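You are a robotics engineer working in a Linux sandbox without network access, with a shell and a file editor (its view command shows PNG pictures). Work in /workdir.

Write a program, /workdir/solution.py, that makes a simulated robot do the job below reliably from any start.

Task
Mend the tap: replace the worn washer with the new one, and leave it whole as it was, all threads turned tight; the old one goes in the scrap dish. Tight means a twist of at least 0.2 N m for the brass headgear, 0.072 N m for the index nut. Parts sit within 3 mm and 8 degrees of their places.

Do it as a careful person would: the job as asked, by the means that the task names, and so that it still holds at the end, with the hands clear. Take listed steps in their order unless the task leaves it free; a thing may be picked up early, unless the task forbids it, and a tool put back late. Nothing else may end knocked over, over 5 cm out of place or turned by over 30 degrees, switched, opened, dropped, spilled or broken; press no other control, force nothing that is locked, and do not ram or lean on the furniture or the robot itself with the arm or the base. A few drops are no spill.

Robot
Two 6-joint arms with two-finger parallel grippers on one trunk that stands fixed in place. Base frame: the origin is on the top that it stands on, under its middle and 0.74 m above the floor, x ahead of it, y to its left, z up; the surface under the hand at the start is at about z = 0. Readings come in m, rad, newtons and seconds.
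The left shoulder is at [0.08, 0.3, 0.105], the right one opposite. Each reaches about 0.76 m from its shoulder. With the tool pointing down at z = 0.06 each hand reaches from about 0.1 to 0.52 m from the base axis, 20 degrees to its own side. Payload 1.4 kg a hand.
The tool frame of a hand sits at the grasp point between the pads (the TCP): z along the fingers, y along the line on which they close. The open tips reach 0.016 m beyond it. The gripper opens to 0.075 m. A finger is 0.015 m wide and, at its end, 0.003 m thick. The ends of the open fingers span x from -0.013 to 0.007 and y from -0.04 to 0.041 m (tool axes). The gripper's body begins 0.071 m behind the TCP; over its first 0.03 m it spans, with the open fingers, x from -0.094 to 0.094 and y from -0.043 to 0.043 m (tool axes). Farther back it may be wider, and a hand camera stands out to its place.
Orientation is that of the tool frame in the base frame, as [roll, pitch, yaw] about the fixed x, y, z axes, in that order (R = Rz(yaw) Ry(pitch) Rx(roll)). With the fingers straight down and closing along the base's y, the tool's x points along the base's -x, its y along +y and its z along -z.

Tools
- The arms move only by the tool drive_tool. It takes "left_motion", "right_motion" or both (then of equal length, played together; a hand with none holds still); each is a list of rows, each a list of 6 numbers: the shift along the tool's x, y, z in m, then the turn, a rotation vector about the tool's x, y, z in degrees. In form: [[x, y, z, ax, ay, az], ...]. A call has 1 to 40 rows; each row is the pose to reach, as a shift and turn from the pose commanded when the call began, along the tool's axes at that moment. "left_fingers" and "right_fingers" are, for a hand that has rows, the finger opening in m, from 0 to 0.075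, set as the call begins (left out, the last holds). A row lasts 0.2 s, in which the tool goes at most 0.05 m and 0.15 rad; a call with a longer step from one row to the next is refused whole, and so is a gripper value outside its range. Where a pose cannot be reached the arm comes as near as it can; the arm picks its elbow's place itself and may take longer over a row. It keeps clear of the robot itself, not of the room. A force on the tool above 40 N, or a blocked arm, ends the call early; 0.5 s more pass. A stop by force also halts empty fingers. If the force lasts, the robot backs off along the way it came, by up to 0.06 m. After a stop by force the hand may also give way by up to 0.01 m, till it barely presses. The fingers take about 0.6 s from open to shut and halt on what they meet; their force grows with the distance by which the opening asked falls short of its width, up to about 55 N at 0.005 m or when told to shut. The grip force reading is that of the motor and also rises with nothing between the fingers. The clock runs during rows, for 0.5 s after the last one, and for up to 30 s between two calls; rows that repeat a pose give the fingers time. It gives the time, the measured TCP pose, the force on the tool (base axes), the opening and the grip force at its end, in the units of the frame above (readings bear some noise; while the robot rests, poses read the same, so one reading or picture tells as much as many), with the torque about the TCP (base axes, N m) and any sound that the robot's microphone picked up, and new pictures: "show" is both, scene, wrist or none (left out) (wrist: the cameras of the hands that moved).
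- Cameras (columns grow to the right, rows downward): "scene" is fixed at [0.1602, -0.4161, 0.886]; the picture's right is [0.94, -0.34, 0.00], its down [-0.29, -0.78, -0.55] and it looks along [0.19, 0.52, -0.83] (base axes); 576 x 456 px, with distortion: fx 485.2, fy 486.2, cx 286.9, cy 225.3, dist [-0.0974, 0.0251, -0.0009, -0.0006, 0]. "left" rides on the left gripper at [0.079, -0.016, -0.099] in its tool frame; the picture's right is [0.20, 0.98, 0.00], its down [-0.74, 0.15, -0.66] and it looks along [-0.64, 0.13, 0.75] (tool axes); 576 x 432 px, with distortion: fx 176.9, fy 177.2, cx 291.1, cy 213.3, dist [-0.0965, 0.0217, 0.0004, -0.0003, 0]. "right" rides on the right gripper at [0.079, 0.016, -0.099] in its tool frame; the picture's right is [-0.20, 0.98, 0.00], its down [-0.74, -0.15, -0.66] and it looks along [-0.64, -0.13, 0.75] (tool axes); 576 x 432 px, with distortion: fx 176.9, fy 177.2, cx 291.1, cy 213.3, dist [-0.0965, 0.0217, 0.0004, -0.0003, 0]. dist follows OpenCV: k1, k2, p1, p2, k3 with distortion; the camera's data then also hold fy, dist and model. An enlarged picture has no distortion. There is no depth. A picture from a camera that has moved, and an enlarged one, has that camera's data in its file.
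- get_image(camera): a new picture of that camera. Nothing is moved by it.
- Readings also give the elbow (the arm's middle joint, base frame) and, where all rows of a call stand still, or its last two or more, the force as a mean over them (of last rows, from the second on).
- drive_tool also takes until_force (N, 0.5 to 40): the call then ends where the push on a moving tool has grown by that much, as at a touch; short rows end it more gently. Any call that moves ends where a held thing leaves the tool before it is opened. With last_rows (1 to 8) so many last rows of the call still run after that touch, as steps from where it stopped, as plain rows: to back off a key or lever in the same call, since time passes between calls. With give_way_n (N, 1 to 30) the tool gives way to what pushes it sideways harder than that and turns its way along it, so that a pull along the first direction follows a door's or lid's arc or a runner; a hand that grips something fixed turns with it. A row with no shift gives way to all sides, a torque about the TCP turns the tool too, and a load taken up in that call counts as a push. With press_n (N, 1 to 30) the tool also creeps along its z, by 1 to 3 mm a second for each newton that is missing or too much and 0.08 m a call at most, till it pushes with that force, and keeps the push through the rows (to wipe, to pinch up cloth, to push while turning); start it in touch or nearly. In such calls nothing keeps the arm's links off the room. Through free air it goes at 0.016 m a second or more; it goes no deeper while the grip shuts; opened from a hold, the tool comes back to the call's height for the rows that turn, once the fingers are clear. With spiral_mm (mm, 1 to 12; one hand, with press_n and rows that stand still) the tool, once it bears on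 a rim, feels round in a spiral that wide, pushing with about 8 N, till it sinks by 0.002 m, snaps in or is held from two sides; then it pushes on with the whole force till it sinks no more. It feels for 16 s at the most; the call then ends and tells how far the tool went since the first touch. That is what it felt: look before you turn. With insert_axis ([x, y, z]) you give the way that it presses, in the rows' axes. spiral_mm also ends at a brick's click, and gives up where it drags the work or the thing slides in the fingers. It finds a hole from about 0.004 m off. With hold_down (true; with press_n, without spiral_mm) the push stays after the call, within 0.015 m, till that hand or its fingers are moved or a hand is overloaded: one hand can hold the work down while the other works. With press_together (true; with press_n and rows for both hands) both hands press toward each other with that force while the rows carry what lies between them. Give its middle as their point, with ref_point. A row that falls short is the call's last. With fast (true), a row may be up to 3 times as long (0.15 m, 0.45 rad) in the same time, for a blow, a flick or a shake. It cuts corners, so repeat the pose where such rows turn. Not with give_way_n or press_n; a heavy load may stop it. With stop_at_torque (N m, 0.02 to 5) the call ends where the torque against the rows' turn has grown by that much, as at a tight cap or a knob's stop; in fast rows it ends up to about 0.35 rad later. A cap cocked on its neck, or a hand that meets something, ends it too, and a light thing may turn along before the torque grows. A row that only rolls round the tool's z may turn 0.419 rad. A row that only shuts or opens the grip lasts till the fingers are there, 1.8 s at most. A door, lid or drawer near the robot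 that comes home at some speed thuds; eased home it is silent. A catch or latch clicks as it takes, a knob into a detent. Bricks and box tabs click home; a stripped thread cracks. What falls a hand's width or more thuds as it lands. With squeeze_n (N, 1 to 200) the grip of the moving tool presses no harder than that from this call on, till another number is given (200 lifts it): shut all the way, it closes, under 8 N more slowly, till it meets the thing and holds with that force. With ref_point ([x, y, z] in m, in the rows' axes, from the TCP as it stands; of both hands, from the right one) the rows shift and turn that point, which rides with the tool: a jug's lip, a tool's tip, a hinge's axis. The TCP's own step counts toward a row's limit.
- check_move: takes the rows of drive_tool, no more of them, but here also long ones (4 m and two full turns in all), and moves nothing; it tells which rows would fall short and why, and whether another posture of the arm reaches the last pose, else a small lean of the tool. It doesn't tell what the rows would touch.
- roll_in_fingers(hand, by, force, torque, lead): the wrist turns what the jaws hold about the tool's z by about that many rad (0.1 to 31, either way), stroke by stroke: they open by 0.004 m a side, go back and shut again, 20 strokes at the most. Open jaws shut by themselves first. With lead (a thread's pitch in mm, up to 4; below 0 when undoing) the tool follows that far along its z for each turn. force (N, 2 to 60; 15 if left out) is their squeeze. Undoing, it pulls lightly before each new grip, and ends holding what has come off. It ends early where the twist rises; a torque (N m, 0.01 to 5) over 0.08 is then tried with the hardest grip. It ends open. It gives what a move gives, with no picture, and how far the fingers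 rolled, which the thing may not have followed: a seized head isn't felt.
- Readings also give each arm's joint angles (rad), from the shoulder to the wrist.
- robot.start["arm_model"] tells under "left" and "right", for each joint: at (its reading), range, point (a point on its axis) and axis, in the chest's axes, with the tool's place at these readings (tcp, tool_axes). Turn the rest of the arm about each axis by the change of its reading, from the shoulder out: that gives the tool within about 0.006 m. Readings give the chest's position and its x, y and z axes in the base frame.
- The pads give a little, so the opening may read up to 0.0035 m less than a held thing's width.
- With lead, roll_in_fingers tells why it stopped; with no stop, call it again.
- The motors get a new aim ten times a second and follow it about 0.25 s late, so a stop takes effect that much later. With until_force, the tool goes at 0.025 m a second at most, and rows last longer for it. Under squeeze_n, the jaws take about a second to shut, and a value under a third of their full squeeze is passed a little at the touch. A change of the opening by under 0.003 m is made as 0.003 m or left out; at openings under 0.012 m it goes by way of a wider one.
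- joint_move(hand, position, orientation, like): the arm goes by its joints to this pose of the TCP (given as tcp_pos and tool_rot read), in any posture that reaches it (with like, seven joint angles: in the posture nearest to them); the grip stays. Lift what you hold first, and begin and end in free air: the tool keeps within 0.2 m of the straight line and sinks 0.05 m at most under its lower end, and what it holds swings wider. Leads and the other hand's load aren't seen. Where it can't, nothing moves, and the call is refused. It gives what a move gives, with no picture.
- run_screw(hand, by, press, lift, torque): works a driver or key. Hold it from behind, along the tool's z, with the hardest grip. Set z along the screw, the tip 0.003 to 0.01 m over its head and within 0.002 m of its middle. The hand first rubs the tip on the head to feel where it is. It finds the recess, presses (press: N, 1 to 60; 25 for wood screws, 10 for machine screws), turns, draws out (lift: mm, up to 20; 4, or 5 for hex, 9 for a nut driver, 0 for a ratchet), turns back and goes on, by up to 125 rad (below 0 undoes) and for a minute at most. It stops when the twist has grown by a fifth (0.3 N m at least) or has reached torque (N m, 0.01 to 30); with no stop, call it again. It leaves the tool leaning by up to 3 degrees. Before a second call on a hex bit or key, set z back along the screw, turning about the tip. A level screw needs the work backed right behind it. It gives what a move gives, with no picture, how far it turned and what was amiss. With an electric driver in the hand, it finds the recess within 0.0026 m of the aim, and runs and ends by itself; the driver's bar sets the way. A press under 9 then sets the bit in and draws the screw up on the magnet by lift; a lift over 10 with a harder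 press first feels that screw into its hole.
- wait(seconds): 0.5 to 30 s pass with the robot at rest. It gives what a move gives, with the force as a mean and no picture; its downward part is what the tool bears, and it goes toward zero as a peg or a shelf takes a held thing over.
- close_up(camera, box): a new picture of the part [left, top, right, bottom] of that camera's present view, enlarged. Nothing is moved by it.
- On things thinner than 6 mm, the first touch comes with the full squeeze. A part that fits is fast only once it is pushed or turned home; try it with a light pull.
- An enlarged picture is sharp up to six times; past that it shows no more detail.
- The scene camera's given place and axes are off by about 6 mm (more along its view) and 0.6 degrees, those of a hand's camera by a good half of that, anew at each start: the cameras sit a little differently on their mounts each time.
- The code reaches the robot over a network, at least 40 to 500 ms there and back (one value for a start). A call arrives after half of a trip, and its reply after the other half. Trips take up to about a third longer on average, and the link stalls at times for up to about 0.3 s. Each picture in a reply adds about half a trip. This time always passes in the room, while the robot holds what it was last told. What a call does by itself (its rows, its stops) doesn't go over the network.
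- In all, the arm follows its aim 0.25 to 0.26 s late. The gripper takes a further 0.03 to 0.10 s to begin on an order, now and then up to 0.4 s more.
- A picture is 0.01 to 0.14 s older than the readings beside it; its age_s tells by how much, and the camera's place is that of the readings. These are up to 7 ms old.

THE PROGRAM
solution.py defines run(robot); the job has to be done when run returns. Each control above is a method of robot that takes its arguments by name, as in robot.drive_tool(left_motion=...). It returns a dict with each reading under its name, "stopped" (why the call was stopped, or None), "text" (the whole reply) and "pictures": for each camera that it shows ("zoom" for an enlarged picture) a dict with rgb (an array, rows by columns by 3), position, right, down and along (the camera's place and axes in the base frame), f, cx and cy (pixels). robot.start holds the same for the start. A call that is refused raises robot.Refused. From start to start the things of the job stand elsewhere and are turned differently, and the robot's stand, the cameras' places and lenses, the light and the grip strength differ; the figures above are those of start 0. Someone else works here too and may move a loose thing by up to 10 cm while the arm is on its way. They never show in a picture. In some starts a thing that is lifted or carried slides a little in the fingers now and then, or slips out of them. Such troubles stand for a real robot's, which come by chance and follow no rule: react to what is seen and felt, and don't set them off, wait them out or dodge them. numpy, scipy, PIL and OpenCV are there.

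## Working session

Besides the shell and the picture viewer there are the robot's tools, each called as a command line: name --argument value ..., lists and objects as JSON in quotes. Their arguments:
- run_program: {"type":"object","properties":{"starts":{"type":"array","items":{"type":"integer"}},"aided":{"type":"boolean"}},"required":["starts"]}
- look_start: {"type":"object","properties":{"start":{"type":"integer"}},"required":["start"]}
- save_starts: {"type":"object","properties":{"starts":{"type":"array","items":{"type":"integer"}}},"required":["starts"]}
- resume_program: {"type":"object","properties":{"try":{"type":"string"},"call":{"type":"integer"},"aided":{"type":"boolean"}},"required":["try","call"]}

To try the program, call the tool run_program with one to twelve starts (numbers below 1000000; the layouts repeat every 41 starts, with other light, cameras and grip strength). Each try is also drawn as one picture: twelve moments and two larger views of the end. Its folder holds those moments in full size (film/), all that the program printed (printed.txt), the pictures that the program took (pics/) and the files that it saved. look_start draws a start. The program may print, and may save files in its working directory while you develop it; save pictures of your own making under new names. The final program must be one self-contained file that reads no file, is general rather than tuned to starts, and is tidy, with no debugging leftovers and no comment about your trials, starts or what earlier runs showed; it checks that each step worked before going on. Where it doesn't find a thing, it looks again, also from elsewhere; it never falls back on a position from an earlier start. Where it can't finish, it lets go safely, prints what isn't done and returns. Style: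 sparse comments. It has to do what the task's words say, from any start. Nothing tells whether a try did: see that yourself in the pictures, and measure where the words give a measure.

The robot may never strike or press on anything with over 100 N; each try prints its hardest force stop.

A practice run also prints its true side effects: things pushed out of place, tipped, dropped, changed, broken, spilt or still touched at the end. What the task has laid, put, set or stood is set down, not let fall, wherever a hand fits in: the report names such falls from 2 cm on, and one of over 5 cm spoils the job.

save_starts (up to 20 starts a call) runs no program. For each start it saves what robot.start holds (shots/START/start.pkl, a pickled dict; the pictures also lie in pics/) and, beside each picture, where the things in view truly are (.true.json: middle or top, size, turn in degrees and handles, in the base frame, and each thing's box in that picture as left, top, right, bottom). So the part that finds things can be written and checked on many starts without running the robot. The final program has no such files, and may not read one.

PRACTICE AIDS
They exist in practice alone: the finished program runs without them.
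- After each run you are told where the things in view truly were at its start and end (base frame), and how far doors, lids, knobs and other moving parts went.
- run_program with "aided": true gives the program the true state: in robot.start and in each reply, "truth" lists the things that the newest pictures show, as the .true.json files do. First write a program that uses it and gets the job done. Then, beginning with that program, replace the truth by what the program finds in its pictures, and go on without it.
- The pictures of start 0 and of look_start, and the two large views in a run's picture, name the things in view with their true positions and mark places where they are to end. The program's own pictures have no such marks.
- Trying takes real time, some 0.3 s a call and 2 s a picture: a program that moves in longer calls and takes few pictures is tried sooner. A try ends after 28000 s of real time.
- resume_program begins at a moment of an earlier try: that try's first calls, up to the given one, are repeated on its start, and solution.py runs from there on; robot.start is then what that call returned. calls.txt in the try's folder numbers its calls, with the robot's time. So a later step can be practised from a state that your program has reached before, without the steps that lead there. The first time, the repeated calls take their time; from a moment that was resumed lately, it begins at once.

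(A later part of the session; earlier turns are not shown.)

```bash
cd /workdir && sed -n 1,480p tap.py
```

```text
from base import *

SEAL = dict(z=0.069, top=0.071, width=0.0365)
RING = dict(z=0.1295, width=0.0215, height=0.005)
FOOT = dict(z=0.059, free=0.0645, width=0.02, height=0.009)
DISH = dict(floor=0.013, half=0.042, rim=0.031)
NUT_GRIP, NUT_FREE = 0.1358, 0.1413
HANDLE_GRIP = 0.121
WASHER_SEAT, WASHER_LENGTH = 0.045, 0.04
PITCH = 0.002
QUARTER = np.pi / 2
SWING = np.radians(50)
SIDE = np.radians(72)
MOST_LEAN = 0.85
ENTRY_YAW = np.radians(39)
STAND = np.array([0.042, 0.055, PLATE['top']])
CLEARING = np.array([-0.02, -0.15, BOARD['top']])
LEVELS = [0, BOARD['top'], PLATE['top']]
OVER_ALL = 0.165
LOOKOUTS = [(0, -0.1), (0, 0.1), (-0.08, -0.17), (-0.06, 0.19), (0.04, -0.2), (-0.1, 0.02), (0.07, 0)]
BACKDROPS = [(-0.12, -0.1), (-0.095, -0.11), (-0.13, -0.13), (-0.07, -0.13), (-0.03, -0.17), (-0.11, -0.17), (-0.03, -0.12)]
SWINGS = np.radians(np.arange(-135, 136, 15))
CANTS = np.radians([0, 10, -10, 20, -20, 30, -30])
SCORES = [0]
NUDGES = [0, 0, 0.0015, -0.0015, 0.003, -0.003]

def heading(a):
    return np.array([np.cos(a), np.sin(a), 0.0])

def off_axis(P):
    return np.hypot(P[0], P[1])

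def level(P, z):
    return np.array([P[0], P[1], z], float)

def ground(P):
    on_plate = (np.abs(P[..., :2]) < PLATE['half']).all(-1)
    on_board = (np.abs(P[..., :2] - [BOARD['x'], 0]) < BOARD['half']).all(-1)
    return np.where(on_plate, PLATE['top'], on_board * BOARD['top'])

def over_board(P):
    return np.clip(P[:2], [-0.1, -0.2], [0.05, 0.2])

def cylinder(c, P, up, radius, low, high, arcs=()):
    """Points and tangents of a cylinder's two sides and of the named halves of its rims, as seen from c."""
    s = unit(np.cross(up, c - P))
    f = np.cross(s, up) * np.sign((c - P) @ up)
    h = np.linspace(low, high, int((high - low) / 0.0015) + 2)[:, None]
    points, tangents = [P + h * up + s * radius, P + h * up - s * radius], [h * 0 + up] * 2
    a = np.linspace(0.1, np.pi - 0.1, int(radius / 0.0005))[:, None]
    for height, half in arcs:
        points.append(P + height * up + radius * (np.cos(a) * s + half * np.sin(a) * f))
        tangents.append(half * np.cos(a) * f - np.sin(a) * s)
    return np.concatenate(points), np.concatenate(tangents)

def washer_shape(c, P, up, length=0.039):
    disc = cylinder(c, P, up, 0.0094, 0.0005, 0.0065, [(0.0003, 1), (0.0065, -1)])
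    stem = cylinder(c, P, up, 0.0038, 0.009, length, [(length, -1)] * (length > 0.038))
    return np.concatenate([disc, stem], 1)

def crown_shape(c, P, up):
    ring = cylinder(c, P, up, 0.0107, 0.068, 0.073, [(0.068, 1)])
    nut = cylinder(c, P, up, 0.0096, 0.073, 0.086, [(0.073, 1), (0.0863, -1)])
    return np.concatenate([ring, nut], 1)

def top_shape(c, P, up):
    if up[2] > 0.9:
        return np.concatenate([crown_shape(c, P, up), cylinder(c, P, up, 0.0222, 0.009, 0.026, [(0.009, 1)])], 1)
    loose = cylinder(c, P, up, 0.0222, 0.017, 0.028)
    return np.concatenate([crown_shape(c, P, up), loose, cylinder(c, P, up, 0.01, 0, 0.006, [(0, 1)])], 1)

def mark_points(c, P, up, low, high, radius):
    """Points on the near side of a stretch of a cylinder."""
    s = unit(np.cross(up, c - P))
    a, h = np.tile([-0.6, 0, 0.6], 7)[:, None], np.linspace(low, high, 21)[:, None]
    return P + h * up + radius * (np.cos(a) * np.cross(s, up) + np.sin(a) * s)

def handle_shape(c, P, yaw):
    a, points, tangents = np.linspace(0, 2 * np.pi, 20, endpoint=False)[:, None], [], []
    for k in range(4):
        arm = heading(yaw + k * QUARTER)
        ball = P + Z * 0.062 + arm * 0.0235
        s = unit(np.cross(arm, c - ball))
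        t = unit(np.cross(s, c - ball))
        shaft = cylinder(c, P + Z * 0.062, arm, 0.003, 0.011, 0.017)
        points += [ball + 0.0051 * (np.cos(a) * s + np.sin(a) * t), shaft[0]]
        tangents += [np.cos(a) * t - np.sin(a) * s, shaft[1]]
    points, front = np.concatenate(points), unit(level(c - P, 0))
    shown = ((points - P) @ front > 0) | (np.abs((points - P) @ np.cross(front, Z)) > 0.012)
    return points[shown], np.concatenate(tangents)[shown]

# Lengths run along a part's axis from its foot. mark: the stretch and radius that have its colour;
# rests: where it touches the ground when it lies, and how high its axis is there;
# leeway: how far it may lean as it is stood on its foot.
Part = namedtuple('Part', 'name colour mark shape least rests grip gap widths squeeze weight carry leeway')
TOP = Part('top of the tap', is_blue, (0.069, 0.072, 0.0107), top_shape, 0.1, [(0.012, 0.0185), (0.062, 0.022)],
           NUT_GRIP - FOOT['z'], 0.034, (0.017, 0.0202), 200, 2.5, 0.098, 0.05)
NEW = Part('new washer', is_brass, (0.01, 0.036, 0.0038), washer_shape, 0.18, [(0.003, 0.0098), (0.039, 0.0038)],
           0.0305, 0.026, (0.004, 0.009), 25, 0, 0.12, 0.3)
WORN = NEW._replace(name='worn washer', colour=is_dull, least=0.16)

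class Edges:
    def __init__(self, view, colour=None, blur=1.2):
        self.view, I = view, balanced(view, blur)
        self.slope = [np.gradient(np.log(I + 0.25), axis=k) * blur for k in (1, 0)]
        self.mask = colour and np.float32(colour(I))

    def fit(self, shape, P, reach, step=1.0, mark=None):
        """Slides an outline, and points that should have the colour, over the picture.

        Gives the ray on which P then lies, and how well it fits."""
        v, (points, tangents) = self.view, shape
        uv = v.px(points)
        t = unit(v.px(points + tangents * 1e-4) - uv + 1e-9).astype(np.float32)
        grid = np.arange(-reach, reach + step / 2, step)
        shifts = np.stack(np.meshgrid(grid, grid), -1).reshape(-1, 1, 2)
        gx, gy = (sample(g, shifts + uv) for g in self.slope)
        across = np.linalg.norm(gx * t[:, 1:] - gy * t[:, :1], axis=2)
        along = np.linalg.norm(gx * t[:, :1] + gy * t[:, 1:], axis=2)
        score = (np.sqrt(across) - np.sqrt(along)).mean(1)
        if mark is not None:
            score *= np.minimum(sample(self.mask, shifts + v.px(mark)).mean(1) / 0.5, 1)
        return v.ray(v.px(P) + shifts[score.argmax(), 0]), score.max()

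    def place(self, shape, P, up, reach, normal=Z, mark=None):
        """Finds where on the plane through P an outline fits best, within about `reach` metres."""
        v = self.view
        reach *= v.f[0] / np.linalg.norm(P - v.c)
        for reach, step in [(reach, max(1.5, reach / 20)), (4, 1.0), (1.5, 0.3)]:
            ray, score = self.fit(shape(v.c, P, up), P, reach, step, mark and mark_points(v.c, P, up, *mark))
            P = v.c + ray * ((P - v.c) @ normal) / (ray @ normal)
        return P, score

def standing_poses(part, view, uv):
    """The ways in which a part may stand so that its mark shows at uv."""
    mark = np.mean(part.mark[:2])
    for z in LEVELS + [SEAL['top']]:
        P = view.on_level(uv, z + mark) - Z * mark
        if z == (SEAL['top'] if off_axis(P) < 0.02 else ground(P)):
            yield P, Z

def lying_poses(part, view, uv):
    mark, ((s0, h0), (s1, h1)) = np.mean(part.mark[:2]), part.rests
    for a, z0, z1 in product(np.radians(np.arange(0, 360, 10)), LEVELS, LEVELS):
        slope = np.clip((z1 + h1 - z0 - h0) / (s1 - s0), -0.7, 0.7)
        up = heading(a) * np.sqrt(1 - slope ** 2) + Z * slope
        P = view.on_level(uv, z0 + h0 + slope * (mark - s0)) - up * mark
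        if ground(P + up * s0) == z0 and ground(P + up * s1) == z1:
            yield P, up

def poses_about(part, P, up):
    if up[2] > 0.9:
        return [(P, up)]
    turned = (rot(Z * a) @ unit(up + Z * rise) for a, rise in product(np.radians(np.arange(-8, 8.1, 2)), (-0.08, 0, 0.08)))
    return [(P + (up - axis) * np.mean(part.mark[:2]), axis) for axis in turned]

def recognise(part, view, poses, reach):
    """Of the given poses (foot, axis), the one in which the part shows best, moved to where it shows."""
    edges = Edges(view, part.colour)

    def best(poses, reach):
        fits = [(*edges.place(part.shape, P, up, reach, mark=part.mark), up) for P, up in poses]
        return max(fits, key=lambda fit: fit[1], default=(Z, 0, Z))
    P, score, up = best(poses, reach)
    if score > part.least / 3:
        P, score, up = best(poses_about(part, P, up), 0.003)
    SCORES[0] = score
    return (P, up) if score > part.least else None

def spots(view, colour, near, posts):
    """Patches of a colour on or by the board: the nearest to a place first, fringes and those on posts last."""
    mask, found = np.uint8(colour(balanced(view, 0.6))), []
    thick = cv2.morphologyEx(mask, cv2.MORPH_OPEN, np.ones((3, 3)))
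    fringes = [blob for blob in blobs(mask, 5)[:60] if not thick[blob].any()]
    for blob in blobs(thick, 9)[:60] + fringes:
        uv = np.argwhere(blob).mean(0)[::-1]
        P = view.on_level(uv, 0.03)
        if view.ray(uv)[2] < 0 and (np.abs(P[:2] - [BOARD['x'], 0]) < np.add(BOARD['half'], 0.07)).all():
            covered = any(off_axis(view.on_level(uv, z)[:2] - [x, y]) < radius + 0.005
                          for x, y, radius, top in posts for z in np.linspace(0.025, top, 8))
            thin = not thick[blob].any()
            found.append((covered + thin / 2, off_axis(P[:2] - near[:2]) - 0.004 * np.sqrt(min(blob.sum(), 60)), *uv))
    return [np.array(spot[2:]) for spot in sorted(found)]

def locate_dish(view):
    step = 0.003
    x, y = np.arange(-0.22, 0.2, step), np.arange(-0.3, 0.36, step)
    uv = view.px(x[:, None, None] * X + y[None, :, None] * Y + Z * 0.027)
    red = np.float32(is_red(sample(balanced(view), uv)) & view.inside(uv))
    radius = np.hypot(*np.mgrid[-28:29, -28:29]) * step
    pattern = np.where(radius < 0.048, 1, -1.0 * (radius > 0.06) * (radius < 0.084))
    score = cv2.filter2D(red, -1, np.float32(pattern), borderType=cv2.BORDER_CONSTANT) / (pattern > 0).sum()
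    i, j = np.nonzero(blobs(score > score.max() - 0.05, 1)[0])
    return np.array([x[i].mean(), y[j].mean(), DISH['floor']]) if score.max() > 0.6 else None

def hand_points(gap):
    """Points on the fingers, and on housing, camera and wrist, in the tool's axes from the fingertips."""
    finger = [[sx * (0.0055 + 0.42 * d), sy * (gap / 2 + 0.003 + 0.33 * d), -d]
              for d, sx, sy in product(np.arange(0, 0.088, 0.011), (-1, 0, 1), (-1, -0.5, 0, 0.5, 1))]
    housing = product(np.linspace(-0.04, 0.04, 5), np.linspace(-0.043, 0.043, 5), np.arange(-0.22, -0.08, 0.022))
    camera = [(x, y, z) for x, z in [(0.063, -0.129), (0.095, -0.101), (0.109, -0.118)] for y in (-0.04, -0.016, 0.008)]
    return np.array(finger), np.array([*housing, *camera])

class Profile:
    """An upright, metric picture of the plane through the tap's axis."""
    step = 2e-4

    def __init__(self, view):
        self.view = view
        self.towards = unit(level(-view.c, 0))
        self.across = np.cross(self.towards, Z)
        self.u, self.z = np.arange(-0.05, 0.05, self.step), np.arange(0.04, 0.185, self.step)
        uv = view.px(self.point(self.u[None, :, None], self.z[:, None, None]))
        self.I = np.where(view.inside(uv, 0)[..., None], sample(balanced(view), uv), np.float32(1))

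    def point(self, u, z):
        return u * self.across + z * Z

    def match(self, mask, width, height):
        w, h = (int(a / self.step / 2) * 2 + 1 for a in (width, height))
        pattern = np.pad(np.ones((h, w), np.float32), 8, constant_values=-1)
        score = cv2.filter2D(np.float32(mask), -1, pattern / (w * h), borderType=cv2.BORDER_CONSTANT)
        i, j = np.nonzero(blobs(score > score.max() - 0.01, 1)[0])
        return self.point(self.u[j].mean(), self.z[i].mean()), score.max()

    def ring(self):
        P, score = self.match(is_blue(self.I), RING['width'], RING['height'])
        return P + (self.view.c - P) * 0.0085 / off_axis(self.view.c) * Z if score > 0.35 else None

    def foot(self):
        P, score = self.match(is_brass(self.I), FOOT['width'], FOOT['height'])
        return P if score > 0.2 else None

    def stem(self, part, top):
        """Whether the last stretch of a washer's stem shows over the mouth, up to this height."""
        def end(c, P, up):
            return cylinder(c, P, up, 0.0038, -0.011, 0, [(0, -1)])
        P, score = Edges(self.view, part.colour).place(end, Z * top, Z, 0.002, self.towards, (-0.011, -0.001, 0.0038))
        self.scores = (score, 0, *(P - Z * top))
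        return score > 0.15

    def seal(self):
        for blob in blobs(is_red(self.I), 1000):
            i, j = np.nonzero(blob)
            if 0.031 < np.ptp(j) * self.step < 0.042 and np.ptp(i) * self.step < 0.013:
                ends = np.array([[e, i[np.abs(j - e) < 12].mean()] for e in (j.min(), j.max())])
                ends[:, 0] += scan(self.I, ends, np.array([[1.0, 0]] * 2), 5)[0]
                return [self.point(self.u[0] + u * self.step, self.z[0] + z * self.step) for u, z in ends]
        return None

    def true_view(self):
        """The camera's pose, corrected by the known size and place of the red seal."""
        ends = self.seal()
        if ends is None:
            return self.view
        span = ends[1] - ends[0]
        Q = rot(np.cross(unit(span), self.across))
        scale = SEAL['width'] / np.linalg.norm(span)
        return self.view.at(Z * SEAL['z'] + Q @ (self.view.c - np.mean(ends, 0)) * scale, Q @ self.view.R)

class Job:
    """The left hand works; the right one lends its camera. Places count from the foot of the tap's axis."""

    def __init__(self, robot):
        self.robot = robot
        self.hand, self.eye = Arm(robot, 'left'), Arm(robot, 'right')
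        self.lean, self.cant = TILT, 0.0
        self.sight = self.stand = self.dish = self.missed = None
        self.last_seen, self.failed_leans = {}, []

    # Moving

    def upright(self, p, swing=0.0):
        return attitude(self.hand.bearing(p) + swing, self.lean, self.cant)

    def route(self, p, R):
        """The way to a pose in free air, with the hand tilted outwards only as far as its reach asks."""
        outwards = heading(self.hand.bearing(p) - QUARTER)
        for tilt in np.arange(0, 0.7, 0.04):
            try:
                return self.hand.line(p, rot(outwards * tilt) @ R)
            except Trouble:
                pass
        return self.hand.line(p)

    def go(self, p, swing=0.0, **options):
        for _ in range(3):
            if self.hand.follow(self.route(p, self.upright(p, swing)), **options):
                return
        raise Trouble('the way is blocked')

    def rise(self, z):
        p, R = self.hand.pose()
        if p[2] < z - 0.01:
            self.hand.follow(self.route(level(p, z), R))

    def travel(self, P, swing=0.0):
        z = self.hand.held.carry if self.hand.held else OVER_ALL
        self.rise(z)
        if P[0] < -0.06 or P[1] < -0.03:
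            self.stand_back()
        self.go(level(P, z), swing)

    def posts(self):
        """The tap's body and spout and the parked top, as upright cylinders (x, y, radius, top)."""
        posts = [(0, 0, 0.026, 0.086)] + [(x, 0, 0.014, 0.062) for x in (-0.035, -0.06, -0.085)]
        if self.stand is not None:
            x, y, z = self.stand
            posts += [(x, y, 0.029, z + 0.068), (x, y, 0.011, z + 0.088)]
        return posts

    def clearance(self, P, R, gap):
        tips = P + R @ (TIP - self.hand.point)
        fingers, body = (tips + points @ R.T for points in hand_points(gap))
        points = np.vstack([fingers, body])
        gaps = [np.maximum(np.hypot(*(points[:, :2] - [x, y]).T) - radius, points[:, 2] - top).min()
                for x, y, radius, top in self.posts()]
        if self.dish is not None:
            to_rim = np.abs(np.abs(points - self.dish)[:, :2].max(1) - DISH['half'] - 0.004) - 0.005
            gaps.append(np.maximum(to_rim, points[:, 2] - DISH['rim']).min())
        low = np.vstack([body, fingers[ground(fingers) > ground(tips)]])
        return min(*gaps, (low[:, 2] - ground(low)).min())

    def stance(self, P, gap, ways):
        """Of the ways (cost, swing, lean, cant) to hold the hand at P, takes the best that it can reach."""
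        bearing = self.hand.bearing(P)

        def loss(way):
            return way[0] - min(self.clearance(P, attitude(bearing + way[1], *way[2:]), gap), 0.012)
        offsets = [heading(bearing) * 0.012 + Z * 0.035, 0, -(heading(bearing) + Z) * 0.008]
        for _, swing, self.lean, self.cant in sorted(ways, key=loss):
            try:
                postures = [self.hand.joints(P + offset, self.upright(P, swing)) for offset in offsets]
            except Trouble:
                continue
            if abs(self.lean) < 0.4 and abs(swing) < 1 or self.hand.has_room(postures):
                return swing
        self.lean, self.cant = TILT, 0.0
        raise Trouble('a place is out of reach')

    def come_to(self, P, gap, swings=SWINGS, cants=(0.0,), leeway=0.55):
        """Brings the hand 4 cm over P, as near to its present lean as reach and room allow; gives its swing."""
        swing = self.stance(P, gap, [(0.002 * abs(swing) + 0.01 * more + 0.005 * abs(cant), swing, self.lean + more, cant)
                                     for swing, more, cant in product(swings, np.arange(0, leeway, 0.04), cants)])
        self.travel(P, swing)
        self.go(P + Z * 0.04, swing)
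        return swing

    def turn(self, z0, z1, a0, a1, **options):
        n, q, path = int(abs(a1 - a0) / 0.12) + 1, self.hand.q, []
        for k in np.arange(1, n + 1) / n:
            q = self.hand.joints(Z * (z0 + (z1 - z0) * k), self.upright(Z, a0 + (a1 - a0) * k), q)
            path.append(q)
        return self.hand.follow(path, **options)

    # Seeing

    def look(self):
        """Corrects the hand's reading of its pose from the edges of the plate and the board."""
        seen = self.hand.picture()
        v = fit_bench(seen)
        v = v if v.support.sum() >= 100 else seek_bench(seen)
        if v:
            self.hand.correct(v)
        self.hand.board = seen.board
        return self.hand.camera(seen)

    def find_tap(self):
        hand, eye = self.hand, self.eye
        for arm in (eye, hand):
            arm.sync()
            arm.move(level(arm.pose()[0], 0.22), attitude(0, 0.5))
        found = [find_bench(View(self.robot.start['pictures']['scene']))]
        for yaw in (0.45, -0.3, -0.8):
            if max(score for _, score in found) > 0.45:
                break
            for arm, a in [(eye, -yaw), (hand, yaw)]:
                arm.move(level(arm.points[0], 0.25) + heading(a) * 0.21, attitude(a, 0.55))
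            scene = View(self.robot.get_image(camera='scene')['pictures']['scene'])
            found += map(find_bench, [scene, hand.picture(), eye.picture()])
        origin, score = max(found, key=lambda place: place[1])
        if score < 0.25:
            raise Trouble('the tap was not found')
        hand.origin = origin
        for P in np.array([[-0.05, 0, 0.2], [-0.08, 0.05, 0.22], [-0.08, -0.06, 0.2], [-0.11, 0, 0.18], [0, 0, 0.22]]):
            hand.move(P, attitude(hand.bearing(P), 0.45))
            seen = hand.picture()
            v = seek_bench(seen)
            if v:
                hand.origin = eye.origin = origin + 0.6 * level(seen.c - v.c, 0)
                hand.correct(v)
                return
        raise Trouble('the tap was not found from close by')

    def find_fingertips(self):
        """Measures the fingertips against different backgrounds, till two results agree."""
        hand, found = self.hand, []
        self.go(level(BACKDROPS[0], 0.19))
        for spot in BACKDROPS:
            self.go(level(spot, 0.085))
            mount = hand.measure_mount()
            if mount is None:
                continue
            alike = [other for other in found if np.linalg.norm(other - mount) < 0.001]
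            if alike:
                hand.mount = (np.mean([mount, *alike], 0), hand.mount[1])
                self.rise(0.19)
                return self.go(Z * 0.18)
            found.append(mount)
        raise Trouble('the fingertips were not found')

    def watch(self):
        """Brings the other hand's camera beside the tap, level with its mouth."""
        eye, d = self.eye, heading(SIDE)
        eye.move(-d * 0.17 + Z * 0.2, attitude(SIDE, 0.55))
        seen = eye.picture()
        v, eye.board = seek_bench(seen), seen.board
        if v:
            eye.correct(v)
        eye.move(-d * 0.14 + Z * 0.097, attitude(SIDE + 0.11, 0.97))
        self.sight = eye.camera()

    def stand_back(self):
        eye = self.eye
        if self.sight is not None:
            self.sight = None
            eye.move(-heading(SIDE) * 0.17 + Z * 0.22, attitude(SIDE, 0.55))
            eye.move(level(eye.points[0] + [0.26, -0.05, 0], 0.26) - eye.origin, attitude(-0.2, 0.6))

    def profile(self, seal_shows=True):
        if self.sight is None:
            self.travel(Z)
            self.watch()
        size = np.array([58, 43.5])
        uv = self.eye.lens.at(self.sight.c, self.sight.R).px(Z * 0.112)
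        reply = self.robot.close_up(camera=self.eye.side, box=[int(a) for a in np.r_[uv - size, uv + size]])
        v = View(reply['pictures']['zoom']).at(self.sight.c, self.sight.R)
        v.board = self.eye.board
        for _ in range(2 * seal_shows):
            v = self.sight = Profile(v).true_view()
        return Profile(v)

    def carry_by(self, seen, low, high, beyond):
        """From now on the hand steers the held thing's lower end, and leans so that the thing is upright."""
        hand, c = self.hand, seen.view.c
        p, R = hand.pose()
        low, high = (c + (P - c) * ((p - c) @ R[:, 1]) / ((P - c) @ R[:, 1]) for P in (low, high))
        up = unit(high - low)
        hand.point = hand.point + R.T @ (low - up * beyond - p)
        self.lean = np.arctan2(-up @ R[:, 0], -up @ R[:, 2])

    def gauge_top(self):
        seen = self.profile()
        ring, foot = seen.ring(), seen.foot()
        if ring is None or foot is None or abs(np.linalg.norm(foot - ring) - 0.066) > 0.008:
            return False
        self.carry_by(seen, ring + unit(foot - ring) * 0.066, ring, 0.0045)
        return True

    def gauge_washer(self):
        seen = self.profile()
        edges, (p, R) = Edges(seen.view), self.hand.pose()
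        tip = p + R @ (TIP - self.hand.point)

        def best(angles, start):
            fits = []
            for a in angles:
                up = rot(R[:, 1] * a) @ Z
                fits.append((*edges.place(lambda *pose: washer_shape(*pose, 0.024), start(up), up, 0.008, R[:, 1]), a, up))
            return max(fits, key=lambda fit: fit[1])
        P, _, a, _ = best(np.radians(np.arange(-36, 37, 4)), lambda up: tip - up * NEW.grip)
        P, score, _, up = best(a + np.radians(np.arange(-3, 3.1, 0.75)), lambda up: P)
        self.scores = (score,)
        if score < 0.18:
            return False
        self.carry_by(seen, P, P + up * 0.02, 0)
        return True

    def gauge(self):
        """Measures from the side how the part sits in the fingers, from higher up if it doesn't show."""
```

```bash
cd /workdir && sed -n 480,945p tap.py
```

```text
        """Measures from the side how the part sits in the fingers, from higher up if it doesn't show."""
        hand = self.hand
        for _ in range(4):
            if self.gauge_top() if hand.held is TOP else self.gauge_washer():
                return
            hand.lower(min(hand.pose()[0][2] + 0.008, 0.106))
        raise Trouble(f'the {hand.held.name} is not seen under the fingers')

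    def find_top(self, P):
        """Where the top stands on its foot near P, and which way its handle points."""
        edges = Edges(self.hand.picture(P + Z * 0.07))
        P, score = edges.place(crown_shape, P, Z, 0.012)
        yaws = np.radians(np.arange(0, 90, 1.5))
        fits = [edges.fit(handle_shape(edges.view.c, P, yaw), P, 2)[1] for yaw in yaws]
        self.scores = (score, max(fits))
        return (P, yaws[np.argmax(fits)]) if score > 0.13 else (None, None)

    def find_dish(self, view):
        dish = locate_dish(view)
        self.dish = self.dish if dish is None else dish
        return dish

    def confirm(self, part, *poses):
        P, up = poses[0]
        view = self.hand.picture(P + up * part.grip * 0.6, 64)
        return recognise(part, view, poses, 0.015)

    def spot(self, part, view, near):
        """Finds the part in a view. A lying one takes a look from another side, as a standing one can look alike."""
        for uv in spots(view, part.colour, near, self.posts() * (part is not TOP))[:5]:
            close = self.hand.picture(view.on_level(uv, 0.03), 64)
            standing, lying = (recognise(part, close, poses(part, view, uv), 0.01) for poses in (standing_poses, lying_poses))
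            if lying:
                P = lying[0]
                self.travel(over_board(P), -0.6 * np.sign(np.cross(heading(self.hand.bearing(P)), P - view.c)[2]))
                self.find_dish(self.look())
                return self.confirm(part, *filter(None, [standing, lying]))
            if standing:
                return standing
        return None

    def search(self, name, find, near=None):
        for place in ([] if near is None else [over_board(near)]) + LOOKOUTS:
            self.travel(place)
            found = find(self.look(), np.array(place if near is None else near))
            if found is not None:
                return found
        raise Trouble(f'the {name} was not found')

    def nut_height(self, seal_shows=True):
        """The height at which to grip the nut, if the top sits in the tap's mouth."""
        ring = self.profile(seal_shows).ring()
        if ring is not None and off_axis(ring) < 0.008 and abs(ring[2] - RING['z']) < 0.018:
            return ring[2] + NUT_GRIP - RING['z']
        return None

    def seated(self, part):
        if part is TOP:
            return (self.nut_height() or 1) < NUT_FREE + 0.0025
        seen = self.profile()
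        return seen.stem(part, WASHER_SEAT + WASHER_LENGTH) and not seen.stem(part, WASHER_SEAT + WASHER_LENGTH + 0.016)

    # Taking and leaving

    def let_go(self, gap):
        self.hand.held, self.hand.point, self.lean, self.cant = None, TIP, TILT, 0.0
        self.hand.fingers(gap)

    def grip(self, widths, squeeze=200):
        self.hand.fingers(0, squeeze_n=squeeze)
        return widths[0] < self.hand.gap < widths[1]

    def hold(self, part, foot):
        """Notes that the part is in the fingers; the hand now steers its foot."""
        p, R = self.hand.pose()
        self.hand.held, self.hand.point, self.cant = part, TIP + R.T @ (foot - p) * [1, 0, 1], 0.0
        if part is TOP:
            self.stand = None

    def reach(self, P, gap, swing=0.0, find=lambda P: P):
        """Lowers the open fingers to P, which `find` checks from close by."""
        hand = self.hand
        for _ in range(3):
            hand.move(*hand.above(P, self.upright(P, swing), 0.018), left_fingers=gap)
            self.look()
            P, aim = find(P), P
            if P is None or np.linalg.norm(P - aim) < 0.005:
                break
        if P is None or not hand.trim(hand.above(P, self.upright(P, swing), 0.018)[0], 0.0015, 0.003):
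            return None
        hand.lower(P[2] + 0.002)
        return P if hand.trim(P, 0.0008) else None

    def take(self, part, P, up, tips, swing):
        """Grips the part with the fingertips at `tips`, or where a close look shows that they belong.

        A part that doesn't show from close by has been moved, or is hidden if it is then seen in the same place."""
        def close(aim):
            found = self.confirm(part, (P + aim - tips, up))
            if found:
                return tips + found[0] - P + (found[1] - up) * part.grip
            hidden = self.missed is not None and off_axis(P - self.missed) < 0.008
            self.missed = P
            return aim if hidden else None
        aim = self.reach(tips, part.gap, swing, close)
        if aim is not None and self.grip(part.widths, part.squeeze):
            self.hold(part, P + aim - tips)
            self.failed_leans = []
            return True
        self.let_go(part.gap)
        return False

    def take_standing(self, part, P):
        tips = P + Z * part.grip
        if part is TOP:
            yaw = self.find_top(P)[1] or 0.0
            swing = self.come_to(tips, part.gap, [wrap(yaw + self.hand.bearing(Z) - self.hand.bearing(P) - ENTRY_YAW, QUARTER)])
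        else:
            swing = self.come_to(tips, part.gap)
        if self.take(part, P, Z, tips, swing):
            self.hand.lower(P[2] + 0.012)

    def take_lying(self, part, P, up):
        """Grips a lying part across its axis and, but for the worn washer, stands it up."""
        self.stand_back()
        hand, middle = self.hand, P + up * (part.grip + 0.004 * (part is TOP))
        slant, ways = np.arccos(up[2]), []
        along = np.arctan2(up[1], up[0]) - hand.bearing(middle)
        for side, lean, cant in product((1, -1), np.radians(np.arange(-40, 61, 5)), CANTS):
            if part is not WORN and slant - lean < MOST_LEAN + part.leeway:
                cost = 0.003 * max(lean, slant - lean)
            else:
                cost = 0.01 + 0.004 * abs(lean - 0.3)
            cost += 0.012 * sum(abs(failed + side * lean) < 0.15 for failed in self.failed_leans)
            ways.append((cost + 0.012 * abs(cant), wrap(along + (side < 0) * np.pi), -side * lean, cant))
        swing = self.stance(middle, part.gap, ways)
        room = middle[2] - ground(middle) - 0.0055 * abs(np.sin(self.lean))
        tips = middle + self.upright(middle, swing)[:, 2] * min(0.006, room / np.cos(self.lean))
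        self.travel(tips, swing)
        self.go(tips + Z * 0.04, swing)
        self.failed_leans.append(self.lean)
        if self.take(part, P, up, tips, swing) and part is not WORN:
            self.stand_up(part, up)

    def set_down(self, P, gap, press, swing=0.0):
        hand = self.hand
        p, R = hand.above(P, self.upright(P, swing), 0.008)
        hand.move(p, R, step=0.015)
        hand.trim(p, 0.001, 0.002)
        hand.lower(P[2] - press)
        self.last_seen[hand.held.name] = P
        self.let_go(gap)

    def stand_up(self, part, up):
        """Stands a part that was gripped lying; if the hand can't lean that far, lays it crosswise on the clearing."""
        R = self.hand.pose()[1]
        lean = np.arctan2(-up @ R[:, 0], -up @ R[:, 2])
        self.rise(0.13)
        if abs(lean) < MOST_LEAN + part.leeway + 0.1:
            spot, self.lean = STAND if part is TOP else CLEARING, np.clip(lean, -MOST_LEAN - 0.1, MOST_LEAN)
            swing = self.come_to(spot, part.gap, leeway=2 * part.leeway)
        else:
            spot = CLEARING + Z * part.rests[0][1]
            swing = self.come_to(spot, part.gap, [-QUARTER if lean > 0 else 1.0], CANTS)
        self.look()
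        self.set_down(spot, part.gap, 0.0, swing)

    def fetch(self, part):
        """Finds the part, in the tap or wherever else it stands or lies, and tries to take it up."""
        near = self.last_seen.get(part.name)
        if near is not None and off_axis(near) < 0.04:
            z = self.nut_height() if part is TOP else None
            if z is not None:
                return self.unscrew(z)
            if part is WORN and self.seated(part):
                return self.draw_worn()
        P, up = self.search(part.name, lambda view, near: self.spot(part, view, near), near)
        self.last_seen[part.name] = P
        return self.take_standing(part, P) if up[2] > 0.9 else self.take_lying(part, P, up)

    def carry(self, part, deliver, arrived, first=None):
        """Fetches and delivers a part, anew if it slips out or is missed, till a look shows it in its place."""
        hand = self.hand
        for attempt in range(14):
            try:
                first() if first and not attempt else self.fetch(part)
                if not hand.held:
                    continue
                deliver()
            except Lost:
                self.last_seen[part.name] = hand.pose()[0]
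                self.let_go(part.gap)
            if arrived():
                return
        raise Trouble(f'the {part.name} could not be brought to its place')

    # The steps

    def grip_nut(self, z, swing):
        for _ in range(3):
            self.hand.trim(Z * z, 0.0015, 0.001)
            if self.grip(TOP.widths):
                return
            self.let_go(TOP.gap)
            self.reach(Z * z, TOP.gap, swing)
        raise Trouble('the fingers do not find the index nut')

    def lifts(self):
        """Whether a light pull raises the hand."""
        hand, pull = self.hand, np.eye(6)[1] * 0.06
        before = hand.pose()[0][2]
        hand.send([hand.aim - pull] * 4)
        if hand.pose()[0][2] - before > 0.004:
            return True
        hand.send([hand.aim + pull] * 2)
        return False

    def unscrew(self, z=NUT_GRIP):
        """Turns the whole top out by its nut, till it lifts."""
        hand, start = self.hand, -SWING * (z < NUT_FREE - 0.002)
        self.travel(Z)
        self.look()
        self.reach(Z * min(z, NUT_FREE + 0.008), 0.032, start)
        for _ in range(24):
            end = SWING if start and z < NUT_FREE + 0.0003 else 0.0
            low, z = min(z, NUT_FREE), z + PITCH * (end - start) / (2 * np.pi)
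            high = min(z, NUT_FREE)
            self.grip_nut(low, start)
            self.turn(low, high, start, end, learn=False)
            if not end and self.lifts():
                break
            self.let_go(0.03)
            start = -SWING
            self.turn(high, high, end, start)
        else:
            raise Trouble('the headgear does not come free')
        self.hold(TOP, hand.pose()[0] - Z * TOP.grip)
        hand.lower(FOOT['z'] + 0.018)
        self.gauge()
        hand.trim(Z * hand.pose()[0][2], 0.0015, 0.003)
        hand.move(Z * 0.095, self.upright(Z), step=0.005)

    def park_top(self):
        if off_axis(self.hand.pose()[0]) < 0.02:
            self.gauge()
        self.travel(STAND)
        self.look()
        self.set_down(STAND, 0.04, 0.003)

    def top_parked(self):
        if off_axis(self.last_seen[TOP.name] - STAND) < 0.015:
            self.rise(0.135)
            found = self.confirm(TOP, (STAND, Z))
            self.stand = found and found[0]
        return self.stand is not None

    def draw_worn(self):
        tips = Z * (WASHER_SEAT + WORN.grip)
        self.go(Z * 0.135)
        self.reach(tips, 0.022)
        if not self.grip(WORN.widths, WORN.squeeze):
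            self.last_seen[WORN.name] = tips
            return self.let_go(0.022)
        self.hold(WORN, Z * WASHER_SEAT)
        self.hand.move(Z * 0.085, self.upright(Z), step=0.005)
        self.gauge_washer()

    def scrap_worn(self):
        near = None
        for _ in range(4):
            near = self.search('scrap dish', lambda view, _: self.find_dish(view), np.array([0, 0.1]) if near is None else near)
            swing = self.come_to(near, WORN.gap)
            dish = self.find_dish(self.look())
            if dish is not None and off_axis(dish - near) < 0.015:
                lying = (self.hand.pose()[1] @ (TIP - self.hand.point))[2] < 0.015
                return self.set_down(dish + Z * WORN.rests[0][1] * lying, WORN.gap, 0.001, swing)
        raise Trouble('the scrap dish is not where it was seen')

    def worn_scrapped(self):
        near = self.last_seen[WORN.name]
        self.rise(0.13)
        view = self.look()
        dish = self.find_dish(view)
        found = dish is not None and off_axis(dish - near) < 0.1 and self.spot(WORN, view, dish)
        return bool(found) and np.abs(found[0] + found[1] * 0.015 - dish)[:2].max() < DISH['half']

    def centre(self, mouth, z, entry):
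        """Holds the part at height z so that the shoulder alone brings it upright over the mouth at `entry`."""
        hand = self.hand
        for _ in range(5):
            self.gauge()
            (p, R), (p0, R0) = hand.above(level(mouth, entry), self.upright(Z), z - entry), hand.pose()
            askew = np.linalg.norm(rotvec(R @ R0.T)[:2]) > 0.025
            if not askew and off_axis(p - p0) < 0.0007 and abs(p[2] - p0[2]) < 0.0015:
                return
            if askew or np.linalg.norm(p - p0) > 0.004:
                hand.move(p + Z * 0.002, R, step=0.005)
                self.look()
            hand.trim(p, 0.0004, 0.001)

    def sink(self, z):
        if self.hand.pose()[0][2] > z + 0.001:
            self.hand.lower(z)
        return self.hand.pose()[0][2] < z + 0.0025

    def seat_washer(self):
        hand = self.hand
        self.travel(Z)
        if self.sight is None:
            self.watch()
        self.go(Z * 0.088)
        self.look()
        for nudge in NUDGES:
            self.centre(heading(SIDE) * nudge, 0.077, 0.069)
            if self.sink(0.07) and self.sink(0.064):
                break
            hand.lower(0.08)
        else:
            raise Trouble('the new washer does not enter the tap')
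        seat = Z * max(WASHER_SEAT, SEAL['top'] + 0.002 - np.linalg.norm(hand.point - TIP))
        p, R = hand.above(seat, self.upright(Z), 0.005)
        hand.move(p, R, step=0.004)
        hand.trim(p, 0.001, 0.0015)
        self.sink(seat[2] - 0.0005)
        self.last_seen[NEW.name] = seat
        self.let_go(0.02)

    def washer_seated(self):
        self.rise(0.135)
        return off_axis(self.last_seen[NEW.name]) < 0.04 and self.seated(NEW)

    def seat_top(self):
        hand = self.hand
        self.travel(Z)
        self.look()
        for nudge in NUDGES:
            mouth = heading(SIDE) * nudge
            self.centre(mouth, 0.089, 0.078)
            if self.sink(0.081) and self.sink(0.076):
                self.gauge_top()
                hand.trim(hand.above(level(mouth / 2, 0.07), self.upright(Z), 0.005)[0], 0.0006, 0.002)
                if self.sink(0.067):
                    self.sink(0.063)
                    self.last_seen[TOP.name] = hand.pose()[0]
                    return self.let_go(0.032)
            hand.lower(0.092)
        raise Trouble('the headgear does not enter the tap')

    def top_seated(self):
        return off_axis(self.last_seen[TOP.name]) < 0.04 and self.seated(TOP)

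    def handle_yaw(self, z=NUT_GRIP):
        for _ in range(3):
            yaw = self.find_top(Z * (z - TOP.grip))[1]
            if yaw is not None:
                return yaw
            self.look()
        raise Trouble('the handle is not seen')

    def stroke(self, z, half):
        self.grip_nut(z, half)
        self.turn(z, z - 0.001, half, -half, learn=False, relax=False)
        self.let_go(0.03)

    def screw_in(self):
        """Runs the top most of the way down its thread; tells whether it has sunk as it should."""
        z = first = self.nut_height(False) or NUT_FREE
        self.reach(Z * z, 0.032, SWING)
        for k in range(9):
            self.stroke(z, SWING)
            z = max(z - PITCH * SWING / np.pi, NUT_GRIP)
            self.turn(z, z, -SWING, SWING if k < 8 else 0.6)
        return (self.nut_height(False) or 1) < max(first - 0.003, NUT_GRIP + 0.002)

    def run_home(self):
        """Short strokes, till the fingers slip round the nut and the handle stands still; gives the handle's yaw."""
        yaw = self.handle_yaw()
        for _ in range(12):
            self.stroke(NUT_GRIP + 0.0003, 0.6)
            self.turn(NUT_GRIP, NUT_GRIP, -0.6, 0.6)
            yaw, before = self.handle_yaw(), yaw
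            if (before - yaw + 0.1) % QUARTER < 0.3:
                return yaw
        raise Trouble('the headgear does not screw home')

    def pull(self, yaw, angle):
        """Turns the handle by two of its balls; gives the twist at the end, or None if the fingers came off."""
        hand, swing = self.hand, wrap(yaw - self.hand.bearing(Z) - 0.28, QUARTER) + 0.28
        hand.fingers(0.072)
        hand.point = TIP * 0.3
        self.reach(Z * HANDLE_GRIP, 0.072, swing)
        held = self.grip((0.05, 0.06)) and self.turn(HANDLE_GRIP, HANDLE_GRIP, swing, swing - angle - 0.05,
                                                     learn=False, relax=False, hold=0)
        twist = hand.torque[2] if held and hand.gap > 0.05 else None
        hand.send([hand.aim] * 3)
        self.let_go(0.072)
        self.rise(0.15)
        self.go(Z * 0.15)
        self.look()
        return twist

    def tighten(self):
        """The last pull on the handle drags the nut along, tightens both threads and squares the handle."""
        for _ in range(3):
            yaw = self.run_home()
            angle = left = yaw if 0.25 < yaw < 0.7 else 0.45
            goal, twist = yaw - angle, None
            for _ in range(3):
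                twist = self.pull(goal + left, left)
                left = wrap(self.handle_yaw() - goal - 0.3, QUARTER) + 0.3
                if twist is not None or left < 0.1:
                    break
            if twist > 0.4 if twist is not None else left < angle - 0.15:
                return
            self.reach(Z * NUT_GRIP, 0.032, 0.6)
        raise Trouble('the threads do not come tight')

    def open_tap(self):
        self.find_tap()
        self.find_fingertips()
        self.watch()
        self.carry(TOP, self.park_top, self.top_parked, self.unscrew)

    def remove_washer(self):
        self.carry(WORN, self.scrap_worn, self.worn_scrapped, self.draw_worn)

    def fit_washer(self):
        self.carry(NEW, self.seat_washer, self.washer_seated)

    def close_tap(self):
        for _ in range(3):
            self.carry(TOP, self.seat_top, self.top_seated)
            if self.screw_in():
                return
        raise Trouble('the headgear does not catch its thread')

    def withdraw(self):
        """Sets down what is still held, and takes both hands clear."""
        part = self.hand.held
        try:
            if part is TOP:
                self.travel(STAND)
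                self.set_down(STAND, 0.04, 0.003)
            elif part:
                self.stand_back()
                self.set_down(CLEARING, part.gap, 0.001, self.come_to(CLEARING, part.gap))
        except Trouble:
            pass
        self.let_go(max(self.hand.gap, TOP.gap))
        self.rise(0.2)
        self.stand_back()

def run(robot):
    job = Job(robot)
    steps = [('take the top off the tap', job.open_tap), ('put the worn washer in the scrap dish', job.remove_washer),
             ('fit the new washer', job.fit_washer), ('screw the top back in', job.close_tap), ('tighten both threads', job.tighten)]
    try:
        while steps:
            steps[0][1]()
            steps.pop(0)
    except (Trouble, robot.Refused) as trouble:
        print(f'Stopped, as {trouble}. Not done:', '; '.join(name for name, _ in steps))
    try:
        job.withdraw()
    except (Trouble, robot.Refused) as trouble:
        print(f'The hands are not clear, as {trouble}.')
```

```bash
cd /workdir && cat t32.py; cat dev11.py; cat dev12.py | head -60; cat mk.sh; nproc; ls runs | tail -30
```

```text
"""Replays logs and keeps every look: picture, believed pose."""
import sys,glob,os,pickle,types,json
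from multiprocessing import Pool
from devkit import *
def module(ver):
    m=types.ModuleType('m'); exec(open(f'base_v{ver}.py').read()+open(f'tap_v{ver}.py').read().replace('from base import *',''),m.__dict__); return m
def one(d):
    n=int(os.path.basename(d)[:3]); m=module(10 if n>=57 else 9 if n>=50 else 8)
    rob=Rec(None,d+'/log.pkl',quiet=True); out=[]; look=m.Job.look
    def spy(J):
        pic=J.hand.picture
        def keep(*a):
            v=pic(*a); out.append(dict(run=d[5:],n=rob.n,rgb=cv2.imencode('.png',v.rgb)[1],c=v.c,R=v.R,f=v.f,pp=v.pp,dist=v.dist,tip=J.hand.pose()[0],held=bool(J.hand.held))); return v
        J.hand.picture=keep
        try: return look(J)
        finally: del J.hand.picture
    m.Job.look=spy
    try: m.run(rob)
    except BaseException as e: pass
    return out
if __name__=='__main__':
    ds=[d for d in sorted(glob.glob('runs/04[2678]_*')+glob.glob('runs/05[0147]_*')) if os.path.exists(d+'/log.pkl')]
    with Pool(os.cpu_count()) as p: L=sum(p.map(one,ds,1),[])
    pickle.dump(L,open('looks.pkl','wb')); print(len(ds),len(L))
import dev
from dev import *
_fit,_seek=tap.fit_bench,tap.seek_bench
def fit(v,*a):
    r=_fit(v,*a); S(JOB[-1],'   fit',r.support,r.visible,'moved',(r.c-v.c)*1000,np.degrees(rotvec(r.R@v.R.T))); return r
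def seek(v):
    r=_seek(v); S(JOB[-1],'   seek',r and (r.support,r.visible,(r.c-v.c)*1000,np.degrees(rotvec(r.R@v.R.T)))); return r
tap.fit_bench,tap.seek_bench=fit,seek
def over(J): raise Trouble('the test is over')
Job.close_tap=over
"""Measures the mount at every backdrop."""
import dev
from dev import *
def main(rob):
    tap_of(rob); J=Job(rob); J.find_tap(); m0=J.hand.mount[0]; out=[]
    J.go(level(BACKDROPS[0],0.19))
    for spot in BACKDROPS:
        J.go(level(spot,0.085)); m=J.hand.measure_mount()
        out.append('-' if m is None else str((m-m0)*1000))
    J.rise(0.19)
    S(J,'tap',np.round(rob.start_tap[:2]*1000),*out)
#!/bin/bash
# mk.sh module [run call]
if [ -z "$2" ]; then a=""; else a=",'/workdir/runs/$2/log.pkl',$3"; fi
cat > /workdir/solution.py <<EOF
import sys; sys.path.insert(0,'/workdir')
from $1 import *
def run(robot):
    main(Rec(robot$a))
EOF
2
052_start32
052_start33
053_start34
053_start35
053_start36
053_start37
053_start38
053_start39
053_start40
054_start39
055_start135
055_start138
055_start142
055_start144
055_start27
055_start39
055_start80
056_start203
056_start232
056_start410
056_start412
056_start414
056_start416
056_start418
056_start420
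056_start422
056_start424
056_start426
056_start428
057_start414
```

```bash
cd /workdir && for d in runs/056*; do echo -n "$d "; awk '{printf "%s", ($4=="drive_tool")?".":($4=="get_image")?"G":($4=="close_up")?"z":($4=="check_move")?"c":"J"}' $d/calls.txt; echo; done
```

```text
runs/056_start203 J.J..G..z.z.z...G..G.G......................................................z..z.G....z..G......z..G..G....Gz....Gz...Gz.......G..Gz.G.z......z..Gzz...Gz......Gz.G..z..z.....zz.G........................................zz....z....z....z....z..G........Gz....
runs/056_start232 J.J..G..z.z.z.z...G..G.G........................................................z...z.G.....z..G.........z..G..G.....Gz....Gz...Gz.............G..Gz.G...z......z..Gzz...Gz.........Gz.G........z..z....zz.G........................................zz....z....z....z....z..G........Gz....
runs/056_start410 J.J..G..z.z...G..G.G...................................................z.z.G.....z..G.....z..G..G....Gz....Gz.Gz...Gz..........G..Gz.G..........z.z......z..Gzz...Gz...............Gz.G.......z..z....zz.G.............................................zz.....z....z....z.....z..G...........Gz....
runs/056_start412 J.J...GGG.G..z.z...G..G.G......................................................z..z.G.....z..G........z..G..G.....Gz....Gz.Gz...Gz..........G..Gz.G.........z.........z..Gzz...Gz..............Gz.G...z.....z..z....zz.G.............................................zz....z....z....z....z..G..........Gz....
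runs/056_start414 J.J...GGG..GGG.G..z.z...G..G.G.......................................................z.z.G........z..G........z..G..G......Gz....Gz.Gzc...Gz...................G..Gz.z.z.z...c........
runs/056_start416 J.J..G..z.z...G..G.G.....................................................z.z.G.....z..G........z..G..G......Gz....Gz...Gz...........G..Gz.G..z......z..Gzz...Gz..............Gz.G..........z..z...zz.G...........................................zz....z....z....z....z..G..........Gz....
runs/056_start418 J.J..G..z.z...G..G.G...................................................................z..z.G.....z..G.....z..G..G....Gz....Gz.Gz...Gz...................G..Gz.G..........z.z......z..Gzz...Gz.........Gz.G..........z..z..z...zz.G...............................................zz.....z.....z.....z.........z..G.............Gz....
runs/056_start420 J.J..G..z.z.z...G..G.G...........................................................z..z.G....z..G......z..G..G.......Gz....Gz.Gz...Gz..........G..Gz.G.z......z..Gzz...Gz................Gz.G.......z..z.....zz.G...........................................zz....z......z....z....z..G..........Gz....
runs/056_start422 J.J..G..z.z...G..G.G......................................................z..z.G.......z..G......z..G..G....Gz....Gz.Gzc...Gz.................G..Gz.G..........z..........z.......z..Gzz...Gz........Gz.G..........z......z..z...zz.G............................................zz....z....z....z....z..G..........Gz....
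runs/056_start424 J.J..G..z.z...G..G.G................................................................z.z.G........z..G........z..G..G........Gz....Gz.Gz...Gz.................G..Gz.G..z......z..Gzz...Gz.........Gz.G..........z........z..z...zz.G.............................................zz....z....z....z....z..G...........Gz....
runs/056_start426 J.J..G..z.z...G..G.G........................................................z...z.G.......z..G......z..G..G.....Gz....Gz.Gz...Gz.............G..Gz.G.........z........z..Gzz...Gz..............Gz.G..........z..........z..z..z.....zz.G...................................................zz....z....z....z....z..G.............Gz....
runs/056_start428 J.J..G..z.z...G..G.G.....................................................z..z.G....z..G.....z..G..G....Gz....Gz.Gz...Gz............G..Gz.G.......z......z..Gzz...Gz.........Gz.G...z..z.....zz.G...........................................zz....z....z....z....z..G.........Gz....
```

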